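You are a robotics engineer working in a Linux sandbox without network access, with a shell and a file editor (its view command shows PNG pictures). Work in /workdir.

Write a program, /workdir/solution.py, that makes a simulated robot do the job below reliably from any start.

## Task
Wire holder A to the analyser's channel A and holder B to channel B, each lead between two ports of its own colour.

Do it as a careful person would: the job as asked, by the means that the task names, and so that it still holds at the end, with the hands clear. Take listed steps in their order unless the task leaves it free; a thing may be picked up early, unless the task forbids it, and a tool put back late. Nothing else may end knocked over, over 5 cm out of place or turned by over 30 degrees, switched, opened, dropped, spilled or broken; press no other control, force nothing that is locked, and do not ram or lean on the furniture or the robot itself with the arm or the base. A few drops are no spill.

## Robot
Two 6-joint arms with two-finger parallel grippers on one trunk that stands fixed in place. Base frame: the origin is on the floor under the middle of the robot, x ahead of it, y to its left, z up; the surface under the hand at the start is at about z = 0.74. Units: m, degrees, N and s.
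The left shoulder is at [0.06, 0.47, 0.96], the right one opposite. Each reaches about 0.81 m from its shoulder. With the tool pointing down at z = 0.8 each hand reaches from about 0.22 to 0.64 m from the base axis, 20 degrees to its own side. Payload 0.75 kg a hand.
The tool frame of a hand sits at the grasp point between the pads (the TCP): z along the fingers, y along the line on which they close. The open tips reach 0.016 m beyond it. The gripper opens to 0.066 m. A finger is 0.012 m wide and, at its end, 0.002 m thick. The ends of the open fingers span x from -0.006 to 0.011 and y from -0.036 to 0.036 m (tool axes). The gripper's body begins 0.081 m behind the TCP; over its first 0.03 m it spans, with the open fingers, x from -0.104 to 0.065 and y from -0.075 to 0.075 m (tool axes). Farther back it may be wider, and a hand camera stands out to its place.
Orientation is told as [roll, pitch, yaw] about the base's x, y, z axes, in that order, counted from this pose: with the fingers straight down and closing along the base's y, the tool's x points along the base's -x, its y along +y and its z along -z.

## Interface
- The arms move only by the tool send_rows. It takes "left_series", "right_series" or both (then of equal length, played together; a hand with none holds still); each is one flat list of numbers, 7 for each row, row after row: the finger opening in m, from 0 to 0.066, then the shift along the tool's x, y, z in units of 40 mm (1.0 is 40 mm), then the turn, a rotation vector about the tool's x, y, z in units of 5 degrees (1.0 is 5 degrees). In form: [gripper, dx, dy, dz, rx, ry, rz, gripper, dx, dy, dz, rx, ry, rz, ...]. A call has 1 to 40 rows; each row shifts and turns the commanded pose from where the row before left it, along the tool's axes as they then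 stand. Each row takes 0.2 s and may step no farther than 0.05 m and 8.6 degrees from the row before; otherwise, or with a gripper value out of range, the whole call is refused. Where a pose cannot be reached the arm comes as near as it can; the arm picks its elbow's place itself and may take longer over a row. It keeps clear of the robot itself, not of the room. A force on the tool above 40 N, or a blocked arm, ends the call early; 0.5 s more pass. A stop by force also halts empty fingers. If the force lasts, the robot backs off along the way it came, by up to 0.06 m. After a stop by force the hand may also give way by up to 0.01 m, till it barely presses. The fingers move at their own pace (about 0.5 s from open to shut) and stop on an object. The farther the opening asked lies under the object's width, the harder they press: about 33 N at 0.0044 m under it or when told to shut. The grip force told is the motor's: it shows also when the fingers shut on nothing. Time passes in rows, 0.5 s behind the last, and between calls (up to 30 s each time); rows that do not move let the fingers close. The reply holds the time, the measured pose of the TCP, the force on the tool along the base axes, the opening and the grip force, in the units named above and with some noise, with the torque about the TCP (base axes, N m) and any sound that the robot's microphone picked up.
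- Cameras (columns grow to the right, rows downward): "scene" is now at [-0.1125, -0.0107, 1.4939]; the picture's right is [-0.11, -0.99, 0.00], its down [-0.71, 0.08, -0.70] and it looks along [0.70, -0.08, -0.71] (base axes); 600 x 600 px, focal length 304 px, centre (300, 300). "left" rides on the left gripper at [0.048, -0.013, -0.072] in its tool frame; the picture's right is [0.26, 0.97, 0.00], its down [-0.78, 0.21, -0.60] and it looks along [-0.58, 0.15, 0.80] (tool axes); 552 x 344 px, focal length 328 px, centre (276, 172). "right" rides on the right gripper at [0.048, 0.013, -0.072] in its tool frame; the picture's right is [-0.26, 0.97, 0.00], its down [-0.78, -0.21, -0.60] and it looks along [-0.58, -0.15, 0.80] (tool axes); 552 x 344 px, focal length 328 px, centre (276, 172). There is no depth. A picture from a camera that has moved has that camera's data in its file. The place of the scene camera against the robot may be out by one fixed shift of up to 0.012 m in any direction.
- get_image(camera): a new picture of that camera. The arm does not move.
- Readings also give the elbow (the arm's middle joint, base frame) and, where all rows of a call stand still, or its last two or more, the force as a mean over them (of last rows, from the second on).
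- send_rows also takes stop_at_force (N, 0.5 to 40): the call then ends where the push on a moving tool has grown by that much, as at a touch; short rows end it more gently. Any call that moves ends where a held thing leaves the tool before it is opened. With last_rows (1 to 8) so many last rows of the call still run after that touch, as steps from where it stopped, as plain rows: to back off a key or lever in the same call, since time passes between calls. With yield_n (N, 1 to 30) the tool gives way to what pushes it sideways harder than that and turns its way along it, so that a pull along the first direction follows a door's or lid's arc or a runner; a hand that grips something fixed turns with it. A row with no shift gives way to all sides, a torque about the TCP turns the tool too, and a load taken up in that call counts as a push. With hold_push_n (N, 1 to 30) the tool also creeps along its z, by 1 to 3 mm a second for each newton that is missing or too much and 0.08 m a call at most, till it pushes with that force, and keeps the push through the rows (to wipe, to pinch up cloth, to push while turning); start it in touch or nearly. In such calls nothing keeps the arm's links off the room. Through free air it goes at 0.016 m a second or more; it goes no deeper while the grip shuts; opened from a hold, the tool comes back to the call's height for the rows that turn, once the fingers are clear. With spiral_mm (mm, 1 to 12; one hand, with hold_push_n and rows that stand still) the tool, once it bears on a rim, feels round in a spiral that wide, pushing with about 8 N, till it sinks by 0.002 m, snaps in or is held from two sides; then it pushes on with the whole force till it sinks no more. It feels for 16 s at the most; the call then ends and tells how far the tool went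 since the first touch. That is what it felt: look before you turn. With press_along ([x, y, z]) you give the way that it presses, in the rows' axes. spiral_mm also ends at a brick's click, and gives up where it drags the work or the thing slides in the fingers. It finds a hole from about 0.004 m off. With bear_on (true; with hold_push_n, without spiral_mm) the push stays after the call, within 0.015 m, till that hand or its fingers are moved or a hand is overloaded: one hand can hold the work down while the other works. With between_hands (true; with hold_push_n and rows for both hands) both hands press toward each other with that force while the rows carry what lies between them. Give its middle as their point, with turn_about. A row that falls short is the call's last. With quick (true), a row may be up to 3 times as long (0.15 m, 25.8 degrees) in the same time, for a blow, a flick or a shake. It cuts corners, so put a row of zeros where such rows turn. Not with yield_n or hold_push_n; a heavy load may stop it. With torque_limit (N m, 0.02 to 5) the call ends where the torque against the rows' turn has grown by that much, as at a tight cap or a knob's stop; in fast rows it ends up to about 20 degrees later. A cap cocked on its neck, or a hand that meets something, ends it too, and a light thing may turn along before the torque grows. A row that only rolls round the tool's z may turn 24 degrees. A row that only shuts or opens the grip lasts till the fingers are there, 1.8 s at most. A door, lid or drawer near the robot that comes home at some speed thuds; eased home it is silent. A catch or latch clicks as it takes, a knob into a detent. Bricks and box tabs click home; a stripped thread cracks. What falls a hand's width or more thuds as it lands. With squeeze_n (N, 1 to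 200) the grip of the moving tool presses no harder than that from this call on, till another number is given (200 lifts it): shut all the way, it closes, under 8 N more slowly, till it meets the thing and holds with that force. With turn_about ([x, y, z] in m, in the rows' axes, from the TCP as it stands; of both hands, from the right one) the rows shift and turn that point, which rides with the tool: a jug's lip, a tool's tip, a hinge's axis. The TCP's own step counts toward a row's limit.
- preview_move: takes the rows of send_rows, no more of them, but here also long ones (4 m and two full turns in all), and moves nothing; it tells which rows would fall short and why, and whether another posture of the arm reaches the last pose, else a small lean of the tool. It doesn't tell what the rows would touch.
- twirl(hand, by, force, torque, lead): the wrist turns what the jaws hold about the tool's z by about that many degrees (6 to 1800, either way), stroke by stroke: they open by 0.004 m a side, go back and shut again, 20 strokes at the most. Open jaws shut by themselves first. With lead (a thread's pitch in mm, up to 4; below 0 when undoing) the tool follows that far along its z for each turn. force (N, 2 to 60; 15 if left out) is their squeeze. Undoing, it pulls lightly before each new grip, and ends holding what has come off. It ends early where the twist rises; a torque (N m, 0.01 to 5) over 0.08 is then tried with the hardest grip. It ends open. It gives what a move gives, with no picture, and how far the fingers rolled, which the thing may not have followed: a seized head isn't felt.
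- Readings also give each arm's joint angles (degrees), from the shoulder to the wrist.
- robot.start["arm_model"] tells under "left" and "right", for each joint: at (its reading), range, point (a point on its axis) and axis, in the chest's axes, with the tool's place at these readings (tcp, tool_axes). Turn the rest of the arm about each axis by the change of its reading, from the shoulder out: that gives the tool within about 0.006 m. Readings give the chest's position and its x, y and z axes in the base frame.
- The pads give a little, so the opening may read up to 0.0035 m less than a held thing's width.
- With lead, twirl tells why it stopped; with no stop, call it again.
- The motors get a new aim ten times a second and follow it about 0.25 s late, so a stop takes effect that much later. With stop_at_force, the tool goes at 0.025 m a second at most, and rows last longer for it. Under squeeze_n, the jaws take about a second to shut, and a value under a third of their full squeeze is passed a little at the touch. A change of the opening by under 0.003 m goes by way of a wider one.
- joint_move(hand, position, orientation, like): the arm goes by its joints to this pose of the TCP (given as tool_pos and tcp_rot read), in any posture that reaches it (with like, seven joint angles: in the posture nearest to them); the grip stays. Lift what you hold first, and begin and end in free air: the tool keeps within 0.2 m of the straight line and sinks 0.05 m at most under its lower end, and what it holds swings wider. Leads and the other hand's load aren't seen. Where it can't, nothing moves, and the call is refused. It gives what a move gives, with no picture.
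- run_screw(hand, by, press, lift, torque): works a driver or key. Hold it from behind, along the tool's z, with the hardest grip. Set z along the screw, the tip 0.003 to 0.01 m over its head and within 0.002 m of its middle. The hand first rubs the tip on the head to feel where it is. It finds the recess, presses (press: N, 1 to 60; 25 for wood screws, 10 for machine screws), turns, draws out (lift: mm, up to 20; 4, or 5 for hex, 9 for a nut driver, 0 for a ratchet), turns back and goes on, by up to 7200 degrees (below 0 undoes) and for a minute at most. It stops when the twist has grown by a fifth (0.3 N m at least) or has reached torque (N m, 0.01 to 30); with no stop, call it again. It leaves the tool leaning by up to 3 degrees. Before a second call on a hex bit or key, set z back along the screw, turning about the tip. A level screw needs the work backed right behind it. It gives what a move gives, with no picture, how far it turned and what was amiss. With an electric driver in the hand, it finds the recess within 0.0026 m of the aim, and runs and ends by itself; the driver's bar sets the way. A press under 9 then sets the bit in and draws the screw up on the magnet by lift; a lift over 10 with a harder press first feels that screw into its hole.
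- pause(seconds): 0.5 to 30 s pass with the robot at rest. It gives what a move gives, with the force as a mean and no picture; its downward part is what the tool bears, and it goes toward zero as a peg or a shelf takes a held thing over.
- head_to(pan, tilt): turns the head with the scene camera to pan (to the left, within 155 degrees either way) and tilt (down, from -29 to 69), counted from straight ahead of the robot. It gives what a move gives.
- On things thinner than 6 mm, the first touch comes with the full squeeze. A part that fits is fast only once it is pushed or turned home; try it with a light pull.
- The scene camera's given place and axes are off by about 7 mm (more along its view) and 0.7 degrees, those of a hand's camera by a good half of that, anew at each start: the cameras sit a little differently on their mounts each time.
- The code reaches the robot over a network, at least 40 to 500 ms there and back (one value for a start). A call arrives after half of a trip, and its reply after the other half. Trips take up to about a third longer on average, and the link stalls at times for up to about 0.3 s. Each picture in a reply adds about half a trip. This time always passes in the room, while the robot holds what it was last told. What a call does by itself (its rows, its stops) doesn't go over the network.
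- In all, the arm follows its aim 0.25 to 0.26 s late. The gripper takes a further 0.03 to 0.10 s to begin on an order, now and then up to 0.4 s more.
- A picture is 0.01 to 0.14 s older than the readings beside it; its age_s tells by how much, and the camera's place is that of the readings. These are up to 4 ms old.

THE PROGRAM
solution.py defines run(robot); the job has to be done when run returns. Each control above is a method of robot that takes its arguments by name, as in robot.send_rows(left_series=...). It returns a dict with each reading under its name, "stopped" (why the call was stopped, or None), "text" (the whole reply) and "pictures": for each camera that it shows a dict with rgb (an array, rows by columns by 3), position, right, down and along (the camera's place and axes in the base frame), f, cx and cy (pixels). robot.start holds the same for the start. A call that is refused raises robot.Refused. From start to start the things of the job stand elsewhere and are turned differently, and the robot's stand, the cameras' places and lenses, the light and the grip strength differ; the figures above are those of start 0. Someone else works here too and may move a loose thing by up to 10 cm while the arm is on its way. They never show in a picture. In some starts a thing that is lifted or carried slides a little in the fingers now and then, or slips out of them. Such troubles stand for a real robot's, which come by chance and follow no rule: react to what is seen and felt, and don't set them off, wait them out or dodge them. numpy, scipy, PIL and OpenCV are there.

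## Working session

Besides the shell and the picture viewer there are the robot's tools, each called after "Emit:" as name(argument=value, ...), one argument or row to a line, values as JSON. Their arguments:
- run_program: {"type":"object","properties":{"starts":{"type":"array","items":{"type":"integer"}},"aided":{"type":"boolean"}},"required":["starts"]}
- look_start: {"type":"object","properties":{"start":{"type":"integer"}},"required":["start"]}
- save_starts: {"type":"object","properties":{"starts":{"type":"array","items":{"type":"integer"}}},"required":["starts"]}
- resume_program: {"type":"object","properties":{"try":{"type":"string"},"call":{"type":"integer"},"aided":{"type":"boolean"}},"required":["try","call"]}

Start 0 reads:
time: 0.0
left_tool_pos: [0.343, 0.088, 1.0144]
left_tcp_rot: [0.6, 0.4, 0.0]
left_ft_force: [-0.4, 1.0, 0.8]
left_torque: [-0.02, 0.01, 0.01]
left_gripper_width: 0.066
left_gripper_force: 0.0
left_joint angles: [53.5, 24.4, 0.0, 64.6, 0.0, 91.8, 53.4]
left_elbow: [0.1686, 0.3268, 1.2091]
right_tool_pos: [0.2982, -0.1914, 1.0937]
right_tcp_rot: [-0.5, 0.4, 0.1]
right_ft_force: [-0.2, -1.0, -0.6]
right_torque: [0.01, -0.03, -0.01]
right_gripper_width: 0.0663
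right_gripper_force: 0.1
right_joint angles: [49.5, 2.2, 0.0, 80.9, 0.0, 97.6, 49.3]
right_elbow: [0.106, -0.4153, 1.2595]
chest position: [-0.0, -0.0002, 0.9599]
chest axes: [[1.0, 0.0, 0.0], [0.0, 1.0, 0.0], [0.0, 0.0, 1.0]]
head pan, tilt: [-6.5, 45.5]
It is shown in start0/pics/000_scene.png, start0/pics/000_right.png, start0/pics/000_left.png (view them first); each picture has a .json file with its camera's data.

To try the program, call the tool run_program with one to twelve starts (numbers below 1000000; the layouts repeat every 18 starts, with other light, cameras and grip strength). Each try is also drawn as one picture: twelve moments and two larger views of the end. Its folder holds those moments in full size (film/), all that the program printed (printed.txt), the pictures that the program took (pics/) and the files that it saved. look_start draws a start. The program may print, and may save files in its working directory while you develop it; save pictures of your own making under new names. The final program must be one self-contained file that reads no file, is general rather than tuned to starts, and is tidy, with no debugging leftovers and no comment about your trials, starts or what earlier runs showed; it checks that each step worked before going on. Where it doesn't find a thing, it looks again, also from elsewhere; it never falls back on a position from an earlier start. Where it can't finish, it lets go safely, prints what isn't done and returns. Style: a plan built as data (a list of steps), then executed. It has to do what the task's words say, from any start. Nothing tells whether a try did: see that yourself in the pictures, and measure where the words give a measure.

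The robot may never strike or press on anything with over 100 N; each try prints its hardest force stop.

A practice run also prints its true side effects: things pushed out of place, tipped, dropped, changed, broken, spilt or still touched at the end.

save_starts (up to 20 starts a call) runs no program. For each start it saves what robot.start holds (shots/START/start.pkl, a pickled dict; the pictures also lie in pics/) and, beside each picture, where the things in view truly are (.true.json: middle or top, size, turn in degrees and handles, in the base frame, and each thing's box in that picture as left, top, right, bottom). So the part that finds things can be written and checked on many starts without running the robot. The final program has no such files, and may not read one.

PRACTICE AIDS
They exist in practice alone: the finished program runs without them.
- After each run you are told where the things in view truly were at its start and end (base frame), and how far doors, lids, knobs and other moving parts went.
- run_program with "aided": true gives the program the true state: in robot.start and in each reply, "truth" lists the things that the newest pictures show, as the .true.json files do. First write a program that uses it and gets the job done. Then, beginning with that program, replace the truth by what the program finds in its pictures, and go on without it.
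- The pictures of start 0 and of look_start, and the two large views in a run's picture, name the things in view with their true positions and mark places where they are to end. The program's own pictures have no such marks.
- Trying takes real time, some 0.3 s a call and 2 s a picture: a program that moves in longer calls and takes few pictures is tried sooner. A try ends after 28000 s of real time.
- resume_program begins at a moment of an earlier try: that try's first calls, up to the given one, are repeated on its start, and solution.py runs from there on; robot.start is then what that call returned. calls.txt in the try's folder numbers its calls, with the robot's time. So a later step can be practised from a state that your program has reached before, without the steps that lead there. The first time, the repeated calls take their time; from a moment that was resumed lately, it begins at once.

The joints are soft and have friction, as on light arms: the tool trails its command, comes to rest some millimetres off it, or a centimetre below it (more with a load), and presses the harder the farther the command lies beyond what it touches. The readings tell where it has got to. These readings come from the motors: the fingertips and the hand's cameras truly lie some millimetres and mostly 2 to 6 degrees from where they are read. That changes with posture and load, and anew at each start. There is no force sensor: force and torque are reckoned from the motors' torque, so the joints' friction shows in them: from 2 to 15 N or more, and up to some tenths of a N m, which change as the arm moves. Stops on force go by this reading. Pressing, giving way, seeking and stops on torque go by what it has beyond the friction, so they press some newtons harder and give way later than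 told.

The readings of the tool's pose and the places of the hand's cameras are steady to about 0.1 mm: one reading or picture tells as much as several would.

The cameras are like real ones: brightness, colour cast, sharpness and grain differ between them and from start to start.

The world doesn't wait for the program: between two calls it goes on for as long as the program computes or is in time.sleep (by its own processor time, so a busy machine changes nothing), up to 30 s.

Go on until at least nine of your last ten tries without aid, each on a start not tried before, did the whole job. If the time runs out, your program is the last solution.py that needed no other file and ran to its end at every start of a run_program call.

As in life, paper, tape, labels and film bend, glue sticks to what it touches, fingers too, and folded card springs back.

```bash
cd /workdir; ls -laR . | head -50; cat start0/pics/*.json; nproc; free -g; python3 -V
```

```text
.:
total 16
drwxr-xr-x  4 agent agent 4096 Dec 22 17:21 .
drwxr-xr-x 22 root  root  4096 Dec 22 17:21 ..
drwxr-xr-x  2 agent agent 4096 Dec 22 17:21 pics
drwxr-xr-x  3 agent agent 4096 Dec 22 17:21 start0

./pics:
total 8
drwxr-xr-x 2 agent agent 4096 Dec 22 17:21 .
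drwxr-xr-x 4 agent agent 4096 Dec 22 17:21 ..

./start0:
total 12
drwxr-xr-x 3 agent agent 4096 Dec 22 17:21 .
drwxr-xr-x 4 agent agent 4096 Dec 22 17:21 ..
drwxr-xr-x 2 agent agent 4096 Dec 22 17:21 pics

./start0/pics:
total 856
drwxr-xr-x 2 agent agent   4096 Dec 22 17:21 .
drwxr-xr-x 3 agent agent   4096 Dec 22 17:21 ..
-rw-r--r-- 1 agent agent    196 Jan  1  1970 000_left.json
-rw-r--r-- 1 agent agent 233391 Jan  1  1970 000_left.png
-rw-r--r-- 1 agent agent    198 Jan  1  1970 000_right.json
-rw-r--r-- 1 agent agent 223330 Jan  1  1970 000_right.png
-rw-r--r-- 1 agent agent    201 Jan  1  1970 000_scene.json
-rw-r--r-- 1 agent agent 396982 Jan  1  1970 000_scene.png
{"position": [0.2951, 0.0744, 1.0871], "right": [-0.2548, 0.967, 0.0104], "down": [0.7802, 0.1991, 0.593], "along": [0.5713, 0.1592, -0.8051], "f": 327.7, "cx": 276.0, "cy": 172.0, "age_s": 0.119}{"position": [0.2512, -0.1776, 1.1667], "right": [0.2547, 0.967, -0.0116], "down": [0.7806, -0.1986, 0.5927], "along": [0.5708, -0.16, -0.8054], "f": 327.7, "cx": 276.0, "cy": 172.0, "age_s": 0.105}{"position": [-0.1125, -0.0107, 1.4939], "right": [-0.1131, -0.9936, 0.0], "down": [-0.7088, 0.0807, -0.7008], "along": [0.6963, -0.0792, -0.7134], "f": 304.0, "cx": 300.0, "cy": 300.0, "age_s": 0.124}2
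               total        used        free      shared  buff/cache   available
Mem:               3           0           3           0           0           3
Swap:              0           0           0
Python 3.13.15
```

View /workdir/start0/pics/000_scene.png

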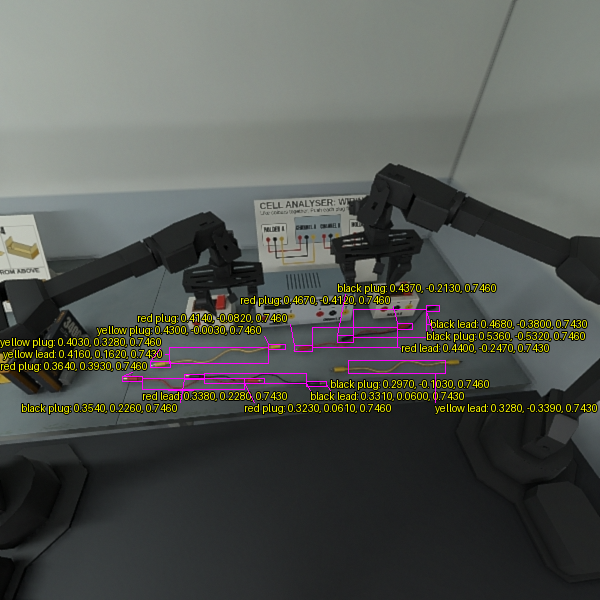

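View /workdir/start0/pics/000_left.png

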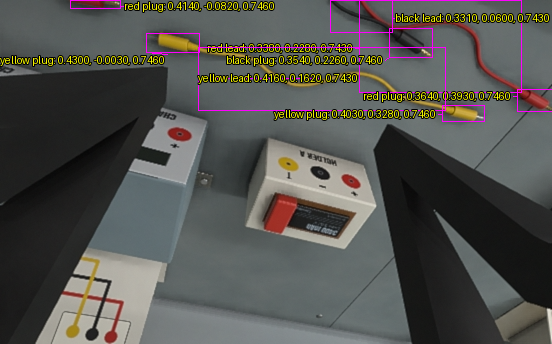

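View /workdir/start0/pics/000_right.png

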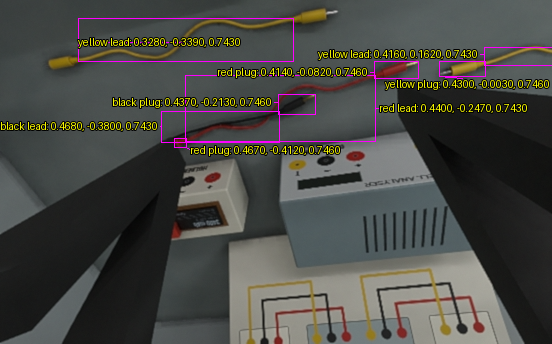

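Emit:
save_starts(
  starts=[0,1,2,3,4,5,6,7,8,9,10,11,12,13,14,15,16,17],
)

```text
shots/0: start.pkl, pics/000_scene.true.json, pics/000_right.true.json, pics/000_left.true.json
shots/1: start.pkl, pics/000_scene.true.json, pics/000_right.true.json, pics/000_left.true.json
shots/2: start.pkl, pics/000_scene.true.json, pics/000_right.true.json, pics/000_left.true.json
shots/3: start.pkl, pics/000_scene.true.json, pics/000_right.true.json, pics/000_left.true.json
shots/4: start.pkl, pics/000_scene.true.json, pics/000_right.true.json, pics/000_left.true.json
shots/5: start.pkl, pics/000_scene.true.json, pics/000_right.true.json, pics/000_left.true.json
shots/6: start.pkl, pics/000_scene.true.json, pics/000_right.true.json, pics/000_left.true.json
shots/7: start.pkl, pics/000_scene.true.json, pics/000_right.true.json, pics/000_left.true.json
shots/8: start.pkl, pics/000_scene.true.json, pics/000_right.true.json, pics/000_left.true.json
shots/9: start.pkl, pics/000_scene.true.json, pics/000_right.true.json, pics/000_left.true.json
shots/10: start.pkl, pics/000_scene.true.json, pics/000_right.true.json, pics/000_left.true.json
shots/11: start.pkl, pics/000_scene.true.json, pics/000_right.true.json, pics/000_left.true.json
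shots/12: start.pkl, pics/000_scene.true.json, pics/000_right.true.json, pics/000_left.true.json
shots/13: start.pkl, pics/000_scene.true.json, pics/000_right.true.json, pics/000_left.true.json
shots/14: start.pkl, pics/000_scene.true.json, pics/000_right.true.json, pics/000_left.true.json
shots/15: start.pkl, pics/000_scene.true.json, pics/000_right.true.json, pics/000_left.true.json
shots/16: start.pkl, pics/000_scene.true.json, pics/000_right.true.json, pics/000_left.true.json
shots/17: start.pkl, pics/000_scene.true.json, pics/000_right.true.json, pics/000_left.true.json
```

Emit:
look_start(
  start=1,
)

```text
time: 0.0
left_tool_pos: [0.2779, 0.0825, 1.0864]
left_tcp_rot: [0.5, 0.4, -0.1]
left_ft_force: [0.1, 0.2, -0.2]
left_torque: [-0.01, 0.02, 0.0]
left_gripper_width: 0.0662
left_gripper_force: 0.2
left_joint angles: [60.6, 18.9, 0.0, 59.3, 0.1, 102.5, 60.4]
left_elbow: [0.1331, 0.3347, 1.2247]
right_tool_pos: [0.3274, -0.135, 1.0148]
right_tcp_rot: [-0.6, 0.5, 0.1]
right_ft_force: [-0.1, 0.0, -0.7]
right_torque: [0.01, 0.0, -0.02]
right_gripper_width: 0.066
right_gripper_force: 0.1
right_joint angles: [51.4, 14.4, 0.0, 79.7, 0.0, 86.7, 51.3]
right_elbow: [0.1452, -0.3684, 1.2385]
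chest position: [0.0001, 0.0001, 0.96]
chest axes: [[1.0, 0.0, 0.0], [0.0, 1.0, 0.0], [0.0, 0.0, 1.0]]
head pan, tilt: [-5.0, 54.3]
pictures: runs/002_start1/pics/000_scene.png, runs/002_start1/pics/000_right.png, runs/002_start1/pics/000_left.png
```

```bash
cd /workdir; ls shots/0 shots/0/pics runs/*; python3 -c "
import json,pickle
d=json.load(open('shots/0/pics/000_scene.true.json'))
print(type(d))
for x in (d if isinstance(d,list) else d.items()): print(x)
s=pickle.load(open('shots/0/start.pkl','rb'))
for k,v in s.items():
    if k!='pictures': print(k,':',v)
print({k:{a:(b if a!='rgb' else b.shape) for a,b in v.items()} for k,v in s['pictures'].items()})
"; pip list 2>/dev/null
```

```text
runs/002_start1:
pics

shots/0:
pics
start.pkl

shots/0/pics:
000_left.json
000_left.png
000_left.true.json
000_right.json
000_right.png
000_right.true.json
000_scene.json
000_scene.png
000_scene.true.json
<class 'dict'>
('time_s', 0.0)
('things', [{'name': 'red lead', 'centre': [0.338, 0.228, 0.743], 'corners': [[0.326, 0.086, 0.746], [0.326, 0.086, 0.746], [0.361, 0.368, 0.746], [0.361, 0.368, 0.746]], 'top_z': 0.746, 'box': [142, 378, 244, 389]}, {'name': 'red plug', 'centre': [0.364, 0.393, 0.746], 'size': [0.012, 0.012, 0.054], 'yaw': 29.0, 'tilt': 90, 'foot_top_z': [0.74, 0.752], 'box': [122, 376, 142, 381]}, {'name': 'red plug', 'centre': [0.323, 0.061, 0.746], 'size': [0.012, 0.012, 0.054], 'yaw': 166.0, 'tilt': 90, 'foot_top_z': [0.74, 0.752], 'box': [244, 378, 264, 383]}, {'name': 'black lead', 'centre': [0.331, 0.06, 0.743], 'corners': [[0.301, -0.079, 0.746], [0.301, -0.079, 0.746], [0.35, 0.201, 0.746], [0.35, 0.201, 0.746]], 'top_z': 0.746, 'box': [204, 373, 306, 383]}, {'name': 'black plug', 'centre': [0.354, 0.226, 0.746], 'size': [0.012, 0.012, 0.054], 'yaw': 154.0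, 'tilt': 90, 'foot_top_z': [0.74, 0.752], 'box': [184, 374, 204, 379]}, {'name': 'black plug', 'centre': [0.297, -0.103, 0.746], 'size': [0.012, 0.012, 0.054], 'yaw': 166.0, 'tilt': 90, 'foot_top_z': [0.74, 0.752], 'box': [306, 381, 326, 386]}, {'name': 'yellow lead', 'centre': [0.416, 0.162, 0.743], 'corners': [[0.405, 0.304, 0.746], [0.428, 0.021, 0.746], [0.428, 0.021, 0.746], [0.405, 0.304, 0.746]], 'top_z': 0.746, 'box': [169, 347, 268, 363]}, {'name': 'yellow plug', 'centre': [0.403, 0.328, 0.746], 'size': [0.012, 0.012, 0.052], 'yaw': 169.0, 'tilt': 90, 'foot_top_z': [0.74, 0.752], 'box': [150, 361, 170, 367]}, {'name': 'yellow plug', 'centre': [0.43, -0.003, 0.746], 'size': [0.012, 0.012, 0.052], 'yaw': 146.0, 'tilt': 90, 'foot_top_z': [0.74, 0.752], 'box': [268, 344, 285, 349]}, {'name': 'red lead', 'centre': [0.44, -0.247, 0.743], 'corners': [[0.418, -0.107, 0.746], [0.463, -0.387, 0.746], [0.463, -0.387, 0.746], [0.418, -0.107, 0.746]], 'top_z': 0.746, 'box': [312, 327, 397, 347]}, {'name': 'red plug', 'centre': [0.414, -0.082, 0.746], 'size': [0.012, 0.012, 0.054], 'yaw': 131.0, 'tilt': 90, 'foot_top_z': [0.74, 0.752], 'box': [294, 345, 312, 351]}, {'name': 'red plug', 'centre': [0.467, -0.412, 0.746], 'size': [0.012, 0.012, 0.054], 'yaw': 32.0, 'tilt': 90, 'foot_top_z': [0.74, 0.752], 'box': [397, 323, 412, 329]}, {'name': 'black lead', 'centre': [0.468, -0.38, 0.743], 'corners': [[0.444, -0.237, 0.746], [0.528, -0.509, 0.746], [0.528, -0.509, 0.746], [0.444, -0.237, 0.746]], 'top_z': 0.746, 'box': [353, 309, 426, 337]}, {'name': 'black plug', 'centre': [0.437, -0.213, 0.746], 'size': [0.012, 0.012, 0.054], 'yaw': 21.0, 'tilt': 90, 'foot_top_z': [0.74, 0.752], 'box': [337, 335, 353, 342]}, {'name': 'black plug', 'centre': [0.536, -0.532, 0.746], 'size': [0.012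, 0.012, 0.054], 'yaw': -166.0, 'tilt': 90, 'foot_top_z': [0.74, 0.752], 'box': [426, 305, 439, 311]}, {'name': 'yellow lead', 'centre': [0.328, -0.339, 0.743], 'corners': [[0.332, -0.197, 0.746], [0.323, -0.481, 0.746], [0.323, -0.481, 0.746], [0.332, -0.197, 0.746]], 'top_z': 0.746, 'box': [348, 360, 445, 373]}])
stopped : None
text : time: 0.0
left_tool_pos: [0.343, 0.088, 1.0144]
left_tcp_rot: [0.6, 0.4, 0.0]
left_ft_force: [-0.4, 1.0, 0.8]
left_torque: [-0.02, 0.01, 0.01]
left_gripper_width: 0.066
left_gripper_force: 0.0
left_joint angles: [53.5, 24.4, 0.0, 64.6, 0.0, 91.8, 53.4]
left_elbow: [0.1686, 0.3268, 1.2091]
right_tool_pos: [0.2982, -0.1914, 1.0937]
right_tcp_rot: [-0.5, 0.4, 0.1]
right_ft_force: [-0.2, -1.0, -0.6]
right_torque: [0.01, -0.03, -0.01]
right_gripper_width: 0.0663
right_gripper_force: 0.1
right_joint angles: [49.5, 2.2, 0.0, 80.9, 0.0, 97.6, 49.3]
right_elbow: [0.106, -0.4153, 1.2595]
chest position: [-0.0, -0.0002, 0.9599]
chest axes: [[1.0, 0.0, 0.0], [0.0, 1.0, 0.0], [0.0, 0.0, 1.0]]
head pan, tilt: [-6.5, 45.5]
time : 0.0
left_tool_pos : [0.343, 0.088, 1.0144]
left_tcp_rot : [0.6, 0.4, 0.0]
left_ft_force : [-0.4, 1.0, 0.8]
left_torque : [-0.02, 0.01, 0.01]
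left_gripper_width : 0.066
left_gripper_force : 0.0
left_joint angles : [53.5, 24.4, 0.0, 64.6, 0.0, 91.8, 53.4]
left_elbow : [0.1686, 0.3268, 1.2091]
right_tool_pos : [0.2982, -0.1914, 1.0937]
right_tcp_rot : [-0.5, 0.4, 0.1]
right_ft_force : [-0.2, -1.0, -0.6]
right_torque : [0.01, -0.03, -0.01]
right_gripper_width : 0.0663
right_gripper_force : 0.1
right_joint angles : [49.5, 2.2, 0.0, 80.9, 0.0, 97.6, 49.3]
right_elbow : [0.106, -0.4153, 1.2595]
chest position : [-0.0, -0.0002, 0.9599]
chest axes : [[1.0, 0.0, 0.0], [0.0, 1.0, 0.0], [0.0, 0.0, 1.0]]
head pan, tilt : [-6.5, 45.5]
arm_model : {'left': {'at': [53.45, 24.38, 0.01, 64.56, 0.0, 91.79, 53.37], 'range': [[-175.0, 175.0], [-104.0, 70.0], [0.0, 0.0], [2.0, 178.0], [-175.0, 175.0], [-105.0, 126.0], [-175.0, 175.0]], 'point': [[0.06, 0.47, -0.0481], [0.06, 0.47, 0.0], [0.06, 0.47, 0.0], [0.166, 0.327, 0.2487], [0.2851, 0.1663, 0.2524], [0.3446, 0.086, 0.2542], [0.3439, 0.0871, 0.1495]], 'axis': [[0.0, 0.0, -1.0], [0.8034, 0.5955, 0.0], [0.0, 0.0, 0.0], [0.8034, 0.5955, 0.0], [-0.5954, 0.8032, -0.0186], [0.8034, 0.5955, 0.0], [0.0075, -0.0102, 0.9999]], 'slides': [False, False, False, False, False, False, False], 'tcp': [0.3432, 0.088, 0.0545], 'tool_axes': [[-1.0, 0.0007, 0.0067], [0.0008, 0.9999, 0.0102], [-0.0067, 0.0102, -0.9999]]}, 'right': {'at': [49.48, 2.21, 0.0, 80.91, 0.04, 97.57, 49.31], 'range': [[-175.0, 175.0], [-104.0, 70.0], [0.0, 0.0], [2.0, 178.0], [-175.0, 175.0], [-105.0, 126.0], [-175.0, 175.0]], 'point': [[0.06, -0.47, -0.048], [0.06, -0.47, 0.0], [0.06, -0.47, 0.0], [0.1062, -0.416, 0.2975], [0.2352, -0.265, 0.3214], [0.2997, -0.1896, 0.3334], [0.2988, -0.1905, 0.2287]], 'axis': [[0.0, 0.0, 1.0], [-0.7602, 0.6497, 0.0], [0.0, 0.0, 0.0], [-0.7602, 0.6497, 0.0], [0.6451, 0.7547, 0.1198], [-0.7602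, 0.6497, 0.0007], [-0.0084, -0.0088, -0.9999]], 'slides': [False, False, False, False, False, False, False], 'tcp': [0.2981, -0.1913, 0.1337], 'tool_axes': [[-1.0, -0.0021, 0.0076], [-0.0022, 1.0, -0.0087], [-0.0076, -0.0088, -0.9999]]}}
{'scene': {'position': array([-0.1125, -0.0107,  1.4939]), 'right': array([-0.1131, -0.9936,  0.    ]), 'down': array([-0.7088,  0.0807, -0.7008]), 'along': array([ 0.6963, -0.0792, -0.7134]), 'f': 304.0, 'cx': 300.0, 'cy': 300.0, 'age_s': 0.124, 'rgb': (600, 600, 3)}, 'right': {'position': array([ 0.2512, -0.1776,  1.1667]), 'right': array([ 0.2547,  0.967 , -0.0116]), 'down': array([ 0.7806, -0.1986,  0.5927]), 'along': array([ 0.5708, -0.16  , -0.8054]), 'f': 327.7, 'cx': 276.0, 'cy': 172.0, 'age_s': 0.105, 'rgb': (344, 552, 3)}, 'left': {'position': array([0.2951, 0.0744, 1.0871]), 'right': array([-0.2548,  0.967 ,  0.0104]), 'down': array([0.7802, 0.1991, 0.593 ]), 'along': array([ 0.5713,  0.1592, -0.8051]), 'f': 327.7, 'cx': 276.0, 'cy': 172.0, 'age_s': 0.119, 'rgb': (344, 552, 3)}}
```

View /workdir/runs/002_start1/pics/000_scene.png

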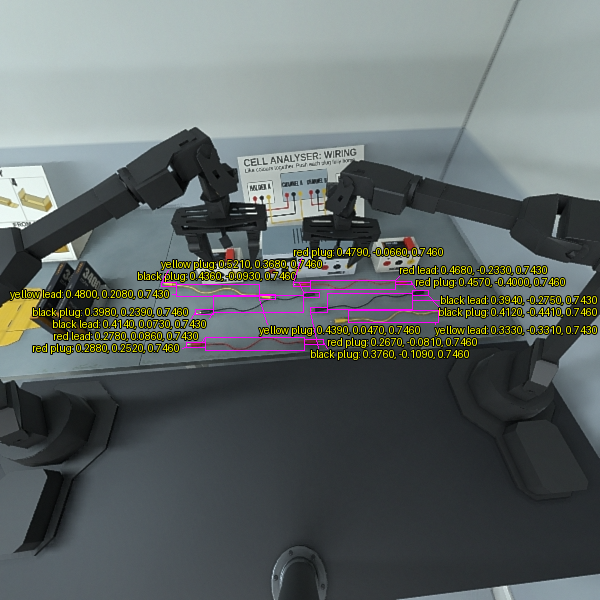

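```bash
cd /workdir; python3 -c "
import json,pickle
for i in range(18):
    seen={}
    for c in ['scene','left','right']:
        d=json.load(open(f'shots/{i}/pics/000_{c}.true.json'))
        for t in d['things']:
            seen[(t['name'],tuple(t['centre']))]=t
    print('---',i, [k for k in d if k!='things'])
    for k,t in seen.items():
        if 'plug' in t['name']: print('  ',t['name'],t['centre'],t['yaw'], end=';')
        elif 'lead' not in t['name']: print('\n  ',t)
    print()
"
python3 -c "
import pickle,numpy as np
from PIL import Image
ims=[]
for i in range(18):
    s=pickle.load(open(f'shots/{i}/start.pkl','rb'))
    ims.append(s['pictures']['scene']['rgb'][130:430])
for k in range(3):
    Image.fromarray(np.vstack([np.hstack(ims[k*6+j*2:k*6+j*2+2]) for j in range(3)])).resize((1800,1350),Image.LANCZOS).save(f'/tmp/m{k}.png')
"
```

```text
--- 0 ['time_s']
   red plug [0.364, 0.393, 0.746] 29.0;   red plug [0.323, 0.061, 0.746] 166.0;   black plug [0.354, 0.226, 0.746] 154.0;   black plug [0.297, -0.103, 0.746] 166.0;   yellow plug [0.403, 0.328, 0.746] 169.0;   yellow plug [0.43, -0.003, 0.746] 146.0;   red plug [0.414, -0.082, 0.746] 131.0;   red plug [0.467, -0.412, 0.746] 32.0;   black plug [0.437, -0.213, 0.746] 21.0;   black plug [0.536, -0.532, 0.746] -166.0;
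--- 1 ['time_s']
   red plug [0.288, 0.252, 0.746] 112.0;   red plug [0.267, -0.081, 0.746] 156.0;   black plug [0.398, 0.239, 0.746] 82.0;   black plug [0.436, -0.093, 0.746] -178.0;   yellow plug [0.521, 0.368, 0.746] 150.0;   yellow plug [0.439, 0.047, 0.746] 82.0;   red plug [0.479, -0.066, 0.746] 112.0;   red plug [0.457, -0.4, 0.746] 156.0;   black plug [0.376, -0.109, 0.746] 135.0;   black plug [0.412, -0.441, 0.746] -176.0;
--- 2 ['time_s']
   red plug [0.316, 0.228, 0.746] 121.0;   red plug [0.347, -0.104, 0.746] 165.0;   black plug [0.437, 0.251, 0.746] 123.0;   black plug [0.403, -0.081, 0.746] 172.0;   yellow plug [0.517, 0.179, 0.746] 158.0;   yellow plug [0.478, -0.151, 0.746] 135.0;   red plug [0.334, -0.213, 0.746] 134.0;   red plug [0.428, -0.534, 0.746] 175.0;   black plug [0.484, -0.239, 0.746] 128.0;   black plug [0.466, -0.572, 0.746] 165.0;
--- 3 ['time_s']
   red plug [0.302, 0.371, 0.746] 105.0;   red plug [0.416, 0.057, 0.746] -164.0;   black plug [0.297, 0.188, 0.746] 126.0;   black plug [0.277, -0.146, 0.746] 175.0;   yellow plug [0.433, 0.26, 0.746] 165.0;   yellow plug [0.377, -0.067, 0.746] 85.0;   red plug [0.408, -0.277, 0.746] 117.0;   red plug [0.418, -0.611, 0.746] 161.0;   black plug [0.345, -0.252, 0.746] 136.0;   black plug [0.386, -0.584, 0.746] -175.0;
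--- 4 ['time_s']
   red plug [0.401, 0.302, 0.746] 102.0;   red plug [0.325, -0.023, 0.746] 146.0;   black plug [0.432, 0.384, 0.746] 177.0;   black plug [0.499, 0.058, 0.746] 153.0;   yellow plug [0.482, 0.34, 0.746] 177.0;   yellow plug [0.44, 0.011, 0.746] -7.0;   red plug [0.366, -0.072, 0.746] 112.0;   red plug [0.346, -0.406, 0.746] 155.0;   black plug [0.427, -0.14, 0.746] 139.0;   black plug [0.482, -0.47, 0.746] -173.0;
--- 5 ['time_s']
   red plug [0.324, 0.221, 0.746] 114.0;   red plug [0.316, -0.112, 0.746] 158.0;   black plug [0.437, 0.321, 0.746] 2.0;   black plug [0.481, -0.005, 0.746] 169.0;   yellow plug [0.501, 0.303, 0.746] 168.0;   yellow plug [0.395, -0.01, 0.746] -18.0;   red plug [0.367, -0.266, 0.746] 171.0;   red plug [0.379, -0.6, 0.746] 159.0;   black plug [0.43, -0.276, 0.746] 133.0;   black plug [0.453, -0.61, 0.746] -178.0;
--- 6 ['time_s']
   red plug [0.321, 0.268, 0.746] 109.0;   red plug [0.285, -0.064, 0.746] 153.0;   black plug [0.354, 0.339, 0.746] 136.0;   black plug [0.395, 0.008, 0.746] -175.0;   yellow plug [0.486, 0.265, 0.746] 155.0;   yellow plug [0.428, -0.062, 0.746] 131.0;   red plug [0.456, -0.2, 0.746] -176.0;   red plug [0.481, -0.533, 0.746] 5.0;   black plug [0.412, -0.133, 0.746] 173.0;   black plug [0.468, -0.462, 0.746] 18.0;
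--- 7 ['time_s']
   red plug [0.306, 0.181, 0.746] 174.0;   red plug [0.288, -0.152, 0.746] -1.0;   black plug [0.39, 0.245, 0.746] 141.0;   black plug [0.293, -0.074, 0.746] -7.0;   yellow plug [0.479, 0.282, 0.746] 154.0;   yellow plug [0.419, -0.045, 0.746] 131.0;   red plug [0.458, -0.046, 0.746] 167.0;   red plug [0.388, -0.373, 0.746] -4.0;   black plug [0.436, -0.166, 0.746] -12.0;   black plug [0.404, -0.498, 0.746] 174.0;
--- 8 ['time_s']
   red plug [0.315, 0.419, 0.746] 119.0;   red plug [0.335, 0.085, 0.746] 163.0;   black plug [0.4, 0.357, 0.746] 145.0;   black plug [0.428, 0.024, 0.746] 177.0;   yellow plug [0.485, 0.409, 0.746] 161.0;   yellow plug [0.382, 0.097, 0.746] -23.0;   red plug [0.286, -0.017, 0.746] 119.0;   red plug [0.295, -0.351, 0.746] 160.0;   black plug [0.372, -0.06, 0.746] 130.0;   black plug [0.361, -0.394, 0.746] 167.0;
--- 9 ['time_s']
   red plug [0.272, 0.289, 0.746] 118.0;   red plug [0.288, -0.045, 0.746] 162.0;   black plug [0.468, 0.366, 0.746] 112.0;   black plug [0.37, 0.047, 0.746] 161.0;   yellow plug [0.519, 0.339, 0.746] 155.0;   yellow plug [0.467, 0.011, 0.746] 132.0;   red plug [0.419, -0.057, 0.746] 109.0;   red plug [0.38, -0.389, 0.746] 153.0;   black plug [0.484, -0.134, 0.746] 124.0;   black plug [0.45, -0.466, 0.746] 172.0;
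--- 10 ['time_s']
   red plug [0.299, 0.276, 0.746] 29.0;   red plug [0.426, -0.034, 0.746] -163.0;   black plug [0.222, 0.151, 0.746] 138.0;   black plug [0.273, -0.179, 0.746] -173.0;   yellow plug [0.404, 0.144, 0.746] -22.0;   yellow plug [0.4, -0.176, 0.746] 178.0;   red plug [0.409, -0.326, 0.746] -11.0;   red plug [0.341, -0.653, 0.746] 167.0;   black plug [0.431, -0.161, 0.746] 57.0;   black plug [0.386, -0.492, 0.746] 168.0;
--- 11 ['time_s']
   red plug [0.414, 0.355, 0.746] 162.0;   red plug [0.313, 0.037, 0.746] -17.0;   black plug [0.365, 0.26, 0.746] 169.0;   black plug [0.316, -0.071, 0.746] 102.0;   yellow plug [0.507, 0.326, 0.746] 160.0;   yellow plug [0.481, -0.005, 0.746] 137.0;   red plug [0.406, -0.061, 0.746] 177.0;   red plug [0.34, -0.383, 0.746] 165.0;   black plug [0.357, -0.05, 0.746] -155.0;   black plug [0.419, -0.379, 0.746] 10.0;
--- 12 ['time_s']
   red plug [0.267, 0.348, 0.746] 115.0;   red plug [0.264, 0.014, 0.746] 159.0;   black plug [0.329, 0.367, 0.746] 130.0;   black plug [0.335, 0.033, 0.746] 179.0;   yellow plug [0.427, 0.363, 0.746] 159.0;   yellow plug [0.393, 0.033, 0.746] 136.0;   red plug [0.329, -0.169, 0.746] 114.0;   red plug [0.311, -0.503, 0.746] 156.0;   black plug [0.383, -0.058, 0.746] 124.0;   black plug [0.346, -0.39, 0.746] 162.0;
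--- 13 ['time_s']
   red plug [0.33, 0.317, 0.746] 115.0;   red plug [0.326, -0.017, 0.746] 159.0;   black plug [0.365, 0.237, 0.746] 141.0;   black plug [0.414, -0.094, 0.746] -173.0;   yellow plug [0.44, 0.325, 0.746] 170.0;   yellow plug [0.474, -0.005, 0.746] 147.0;   red plug [0.332, -0.154, 0.746] 50.0;   red plug [0.27, -0.482, 0.746] 166.0;   black plug [0.449, -0.2, 0.746] 140.0;   black plug [0.513, -0.527, 0.746] -171.0;
--- 14 ['time_s']
   red plug [0.26, 0.358, 0.746] 117.0;   red plug [0.268, 0.024, 0.746] 161.0;   black plug [0.304, 0.324, 0.746] 133.0;   black plug [0.327, -0.009, 0.746] -178.0;   yellow plug [0.376, 0.394, 0.746] 160.0;   yellow plug [0.35, 0.063, 0.746] 137.0;   red plug [0.406, -0.1, 0.746] 119.0;   red plug [0.423, -0.433, 0.746] 162.0;   black plug [0.29, -0.087, 0.746] 178.0;   black plug [0.297, -0.42, 0.746] 4.0;
--- 15 ['time_s']
   red plug [0.232, 0.271, 0.746] 120.0;   red plug [0.258, -0.062, 0.746] 164.0;   black plug [0.312, 0.221, 0.746] 144.0;   black plug [0.38, -0.106, 0.746] -180.0;   yellow plug [0.407, 0.3, 0.746] 165.0;   yellow plug [0.411, -0.032, 0.746] 142.0;   red plug [0.314, -0.291, 0.746] 142.0;   red plug [0.436, -0.602, 0.746] -179.0;   black plug [0.307, -0.159, 0.746] 151.0;   yellow plug [0.388, -0.349, 0.746] 171.0;
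--- 16 ['time_s']
   red plug [0.402, 0.334, 0.746] 112.0;   red plug [0.382, 0.001, 0.746] 156.0;   black plug [0.433, 0.181, 0.746] 88.0;   black plug [0.517, -0.142, 0.746] -167.0;   yellow plug [0.489, 0.24, 0.746] -7.0;   yellow plug [0.453, -0.09, 0.746] 177.0;   red plug [0.386, -0.115, 0.746] 115.0;   red plug [0.382, -0.449, 0.746] 159.0;   black plug [0.503, -0.222, 0.746] 130.0;   yellow plug [0.337, -0.27, 0.746] 166.0;
--- 17 ['time_s']
   red plug [0.278, 0.3, 0.746] 114.0;   red plug [0.267, -0.034, 0.746] 158.0;   black plug [0.327, 0.364, 0.746] 159.0;   black plug [0.424, 0.044, 0.746] -164.0;   yellow plug [0.416, 0.288, 0.746] 123.0;   yellow plug [0.431, -0.044, 0.746] 178.0;   red plug [0.425, -0.216, 0.746] 109.0;   red plug [0.387, -0.548, 0.746] 153.0;   black plug [0.363, -0.129, 0.746] 123.0;   black plug [0.328, -0.461, 0.746] 172.0;
```

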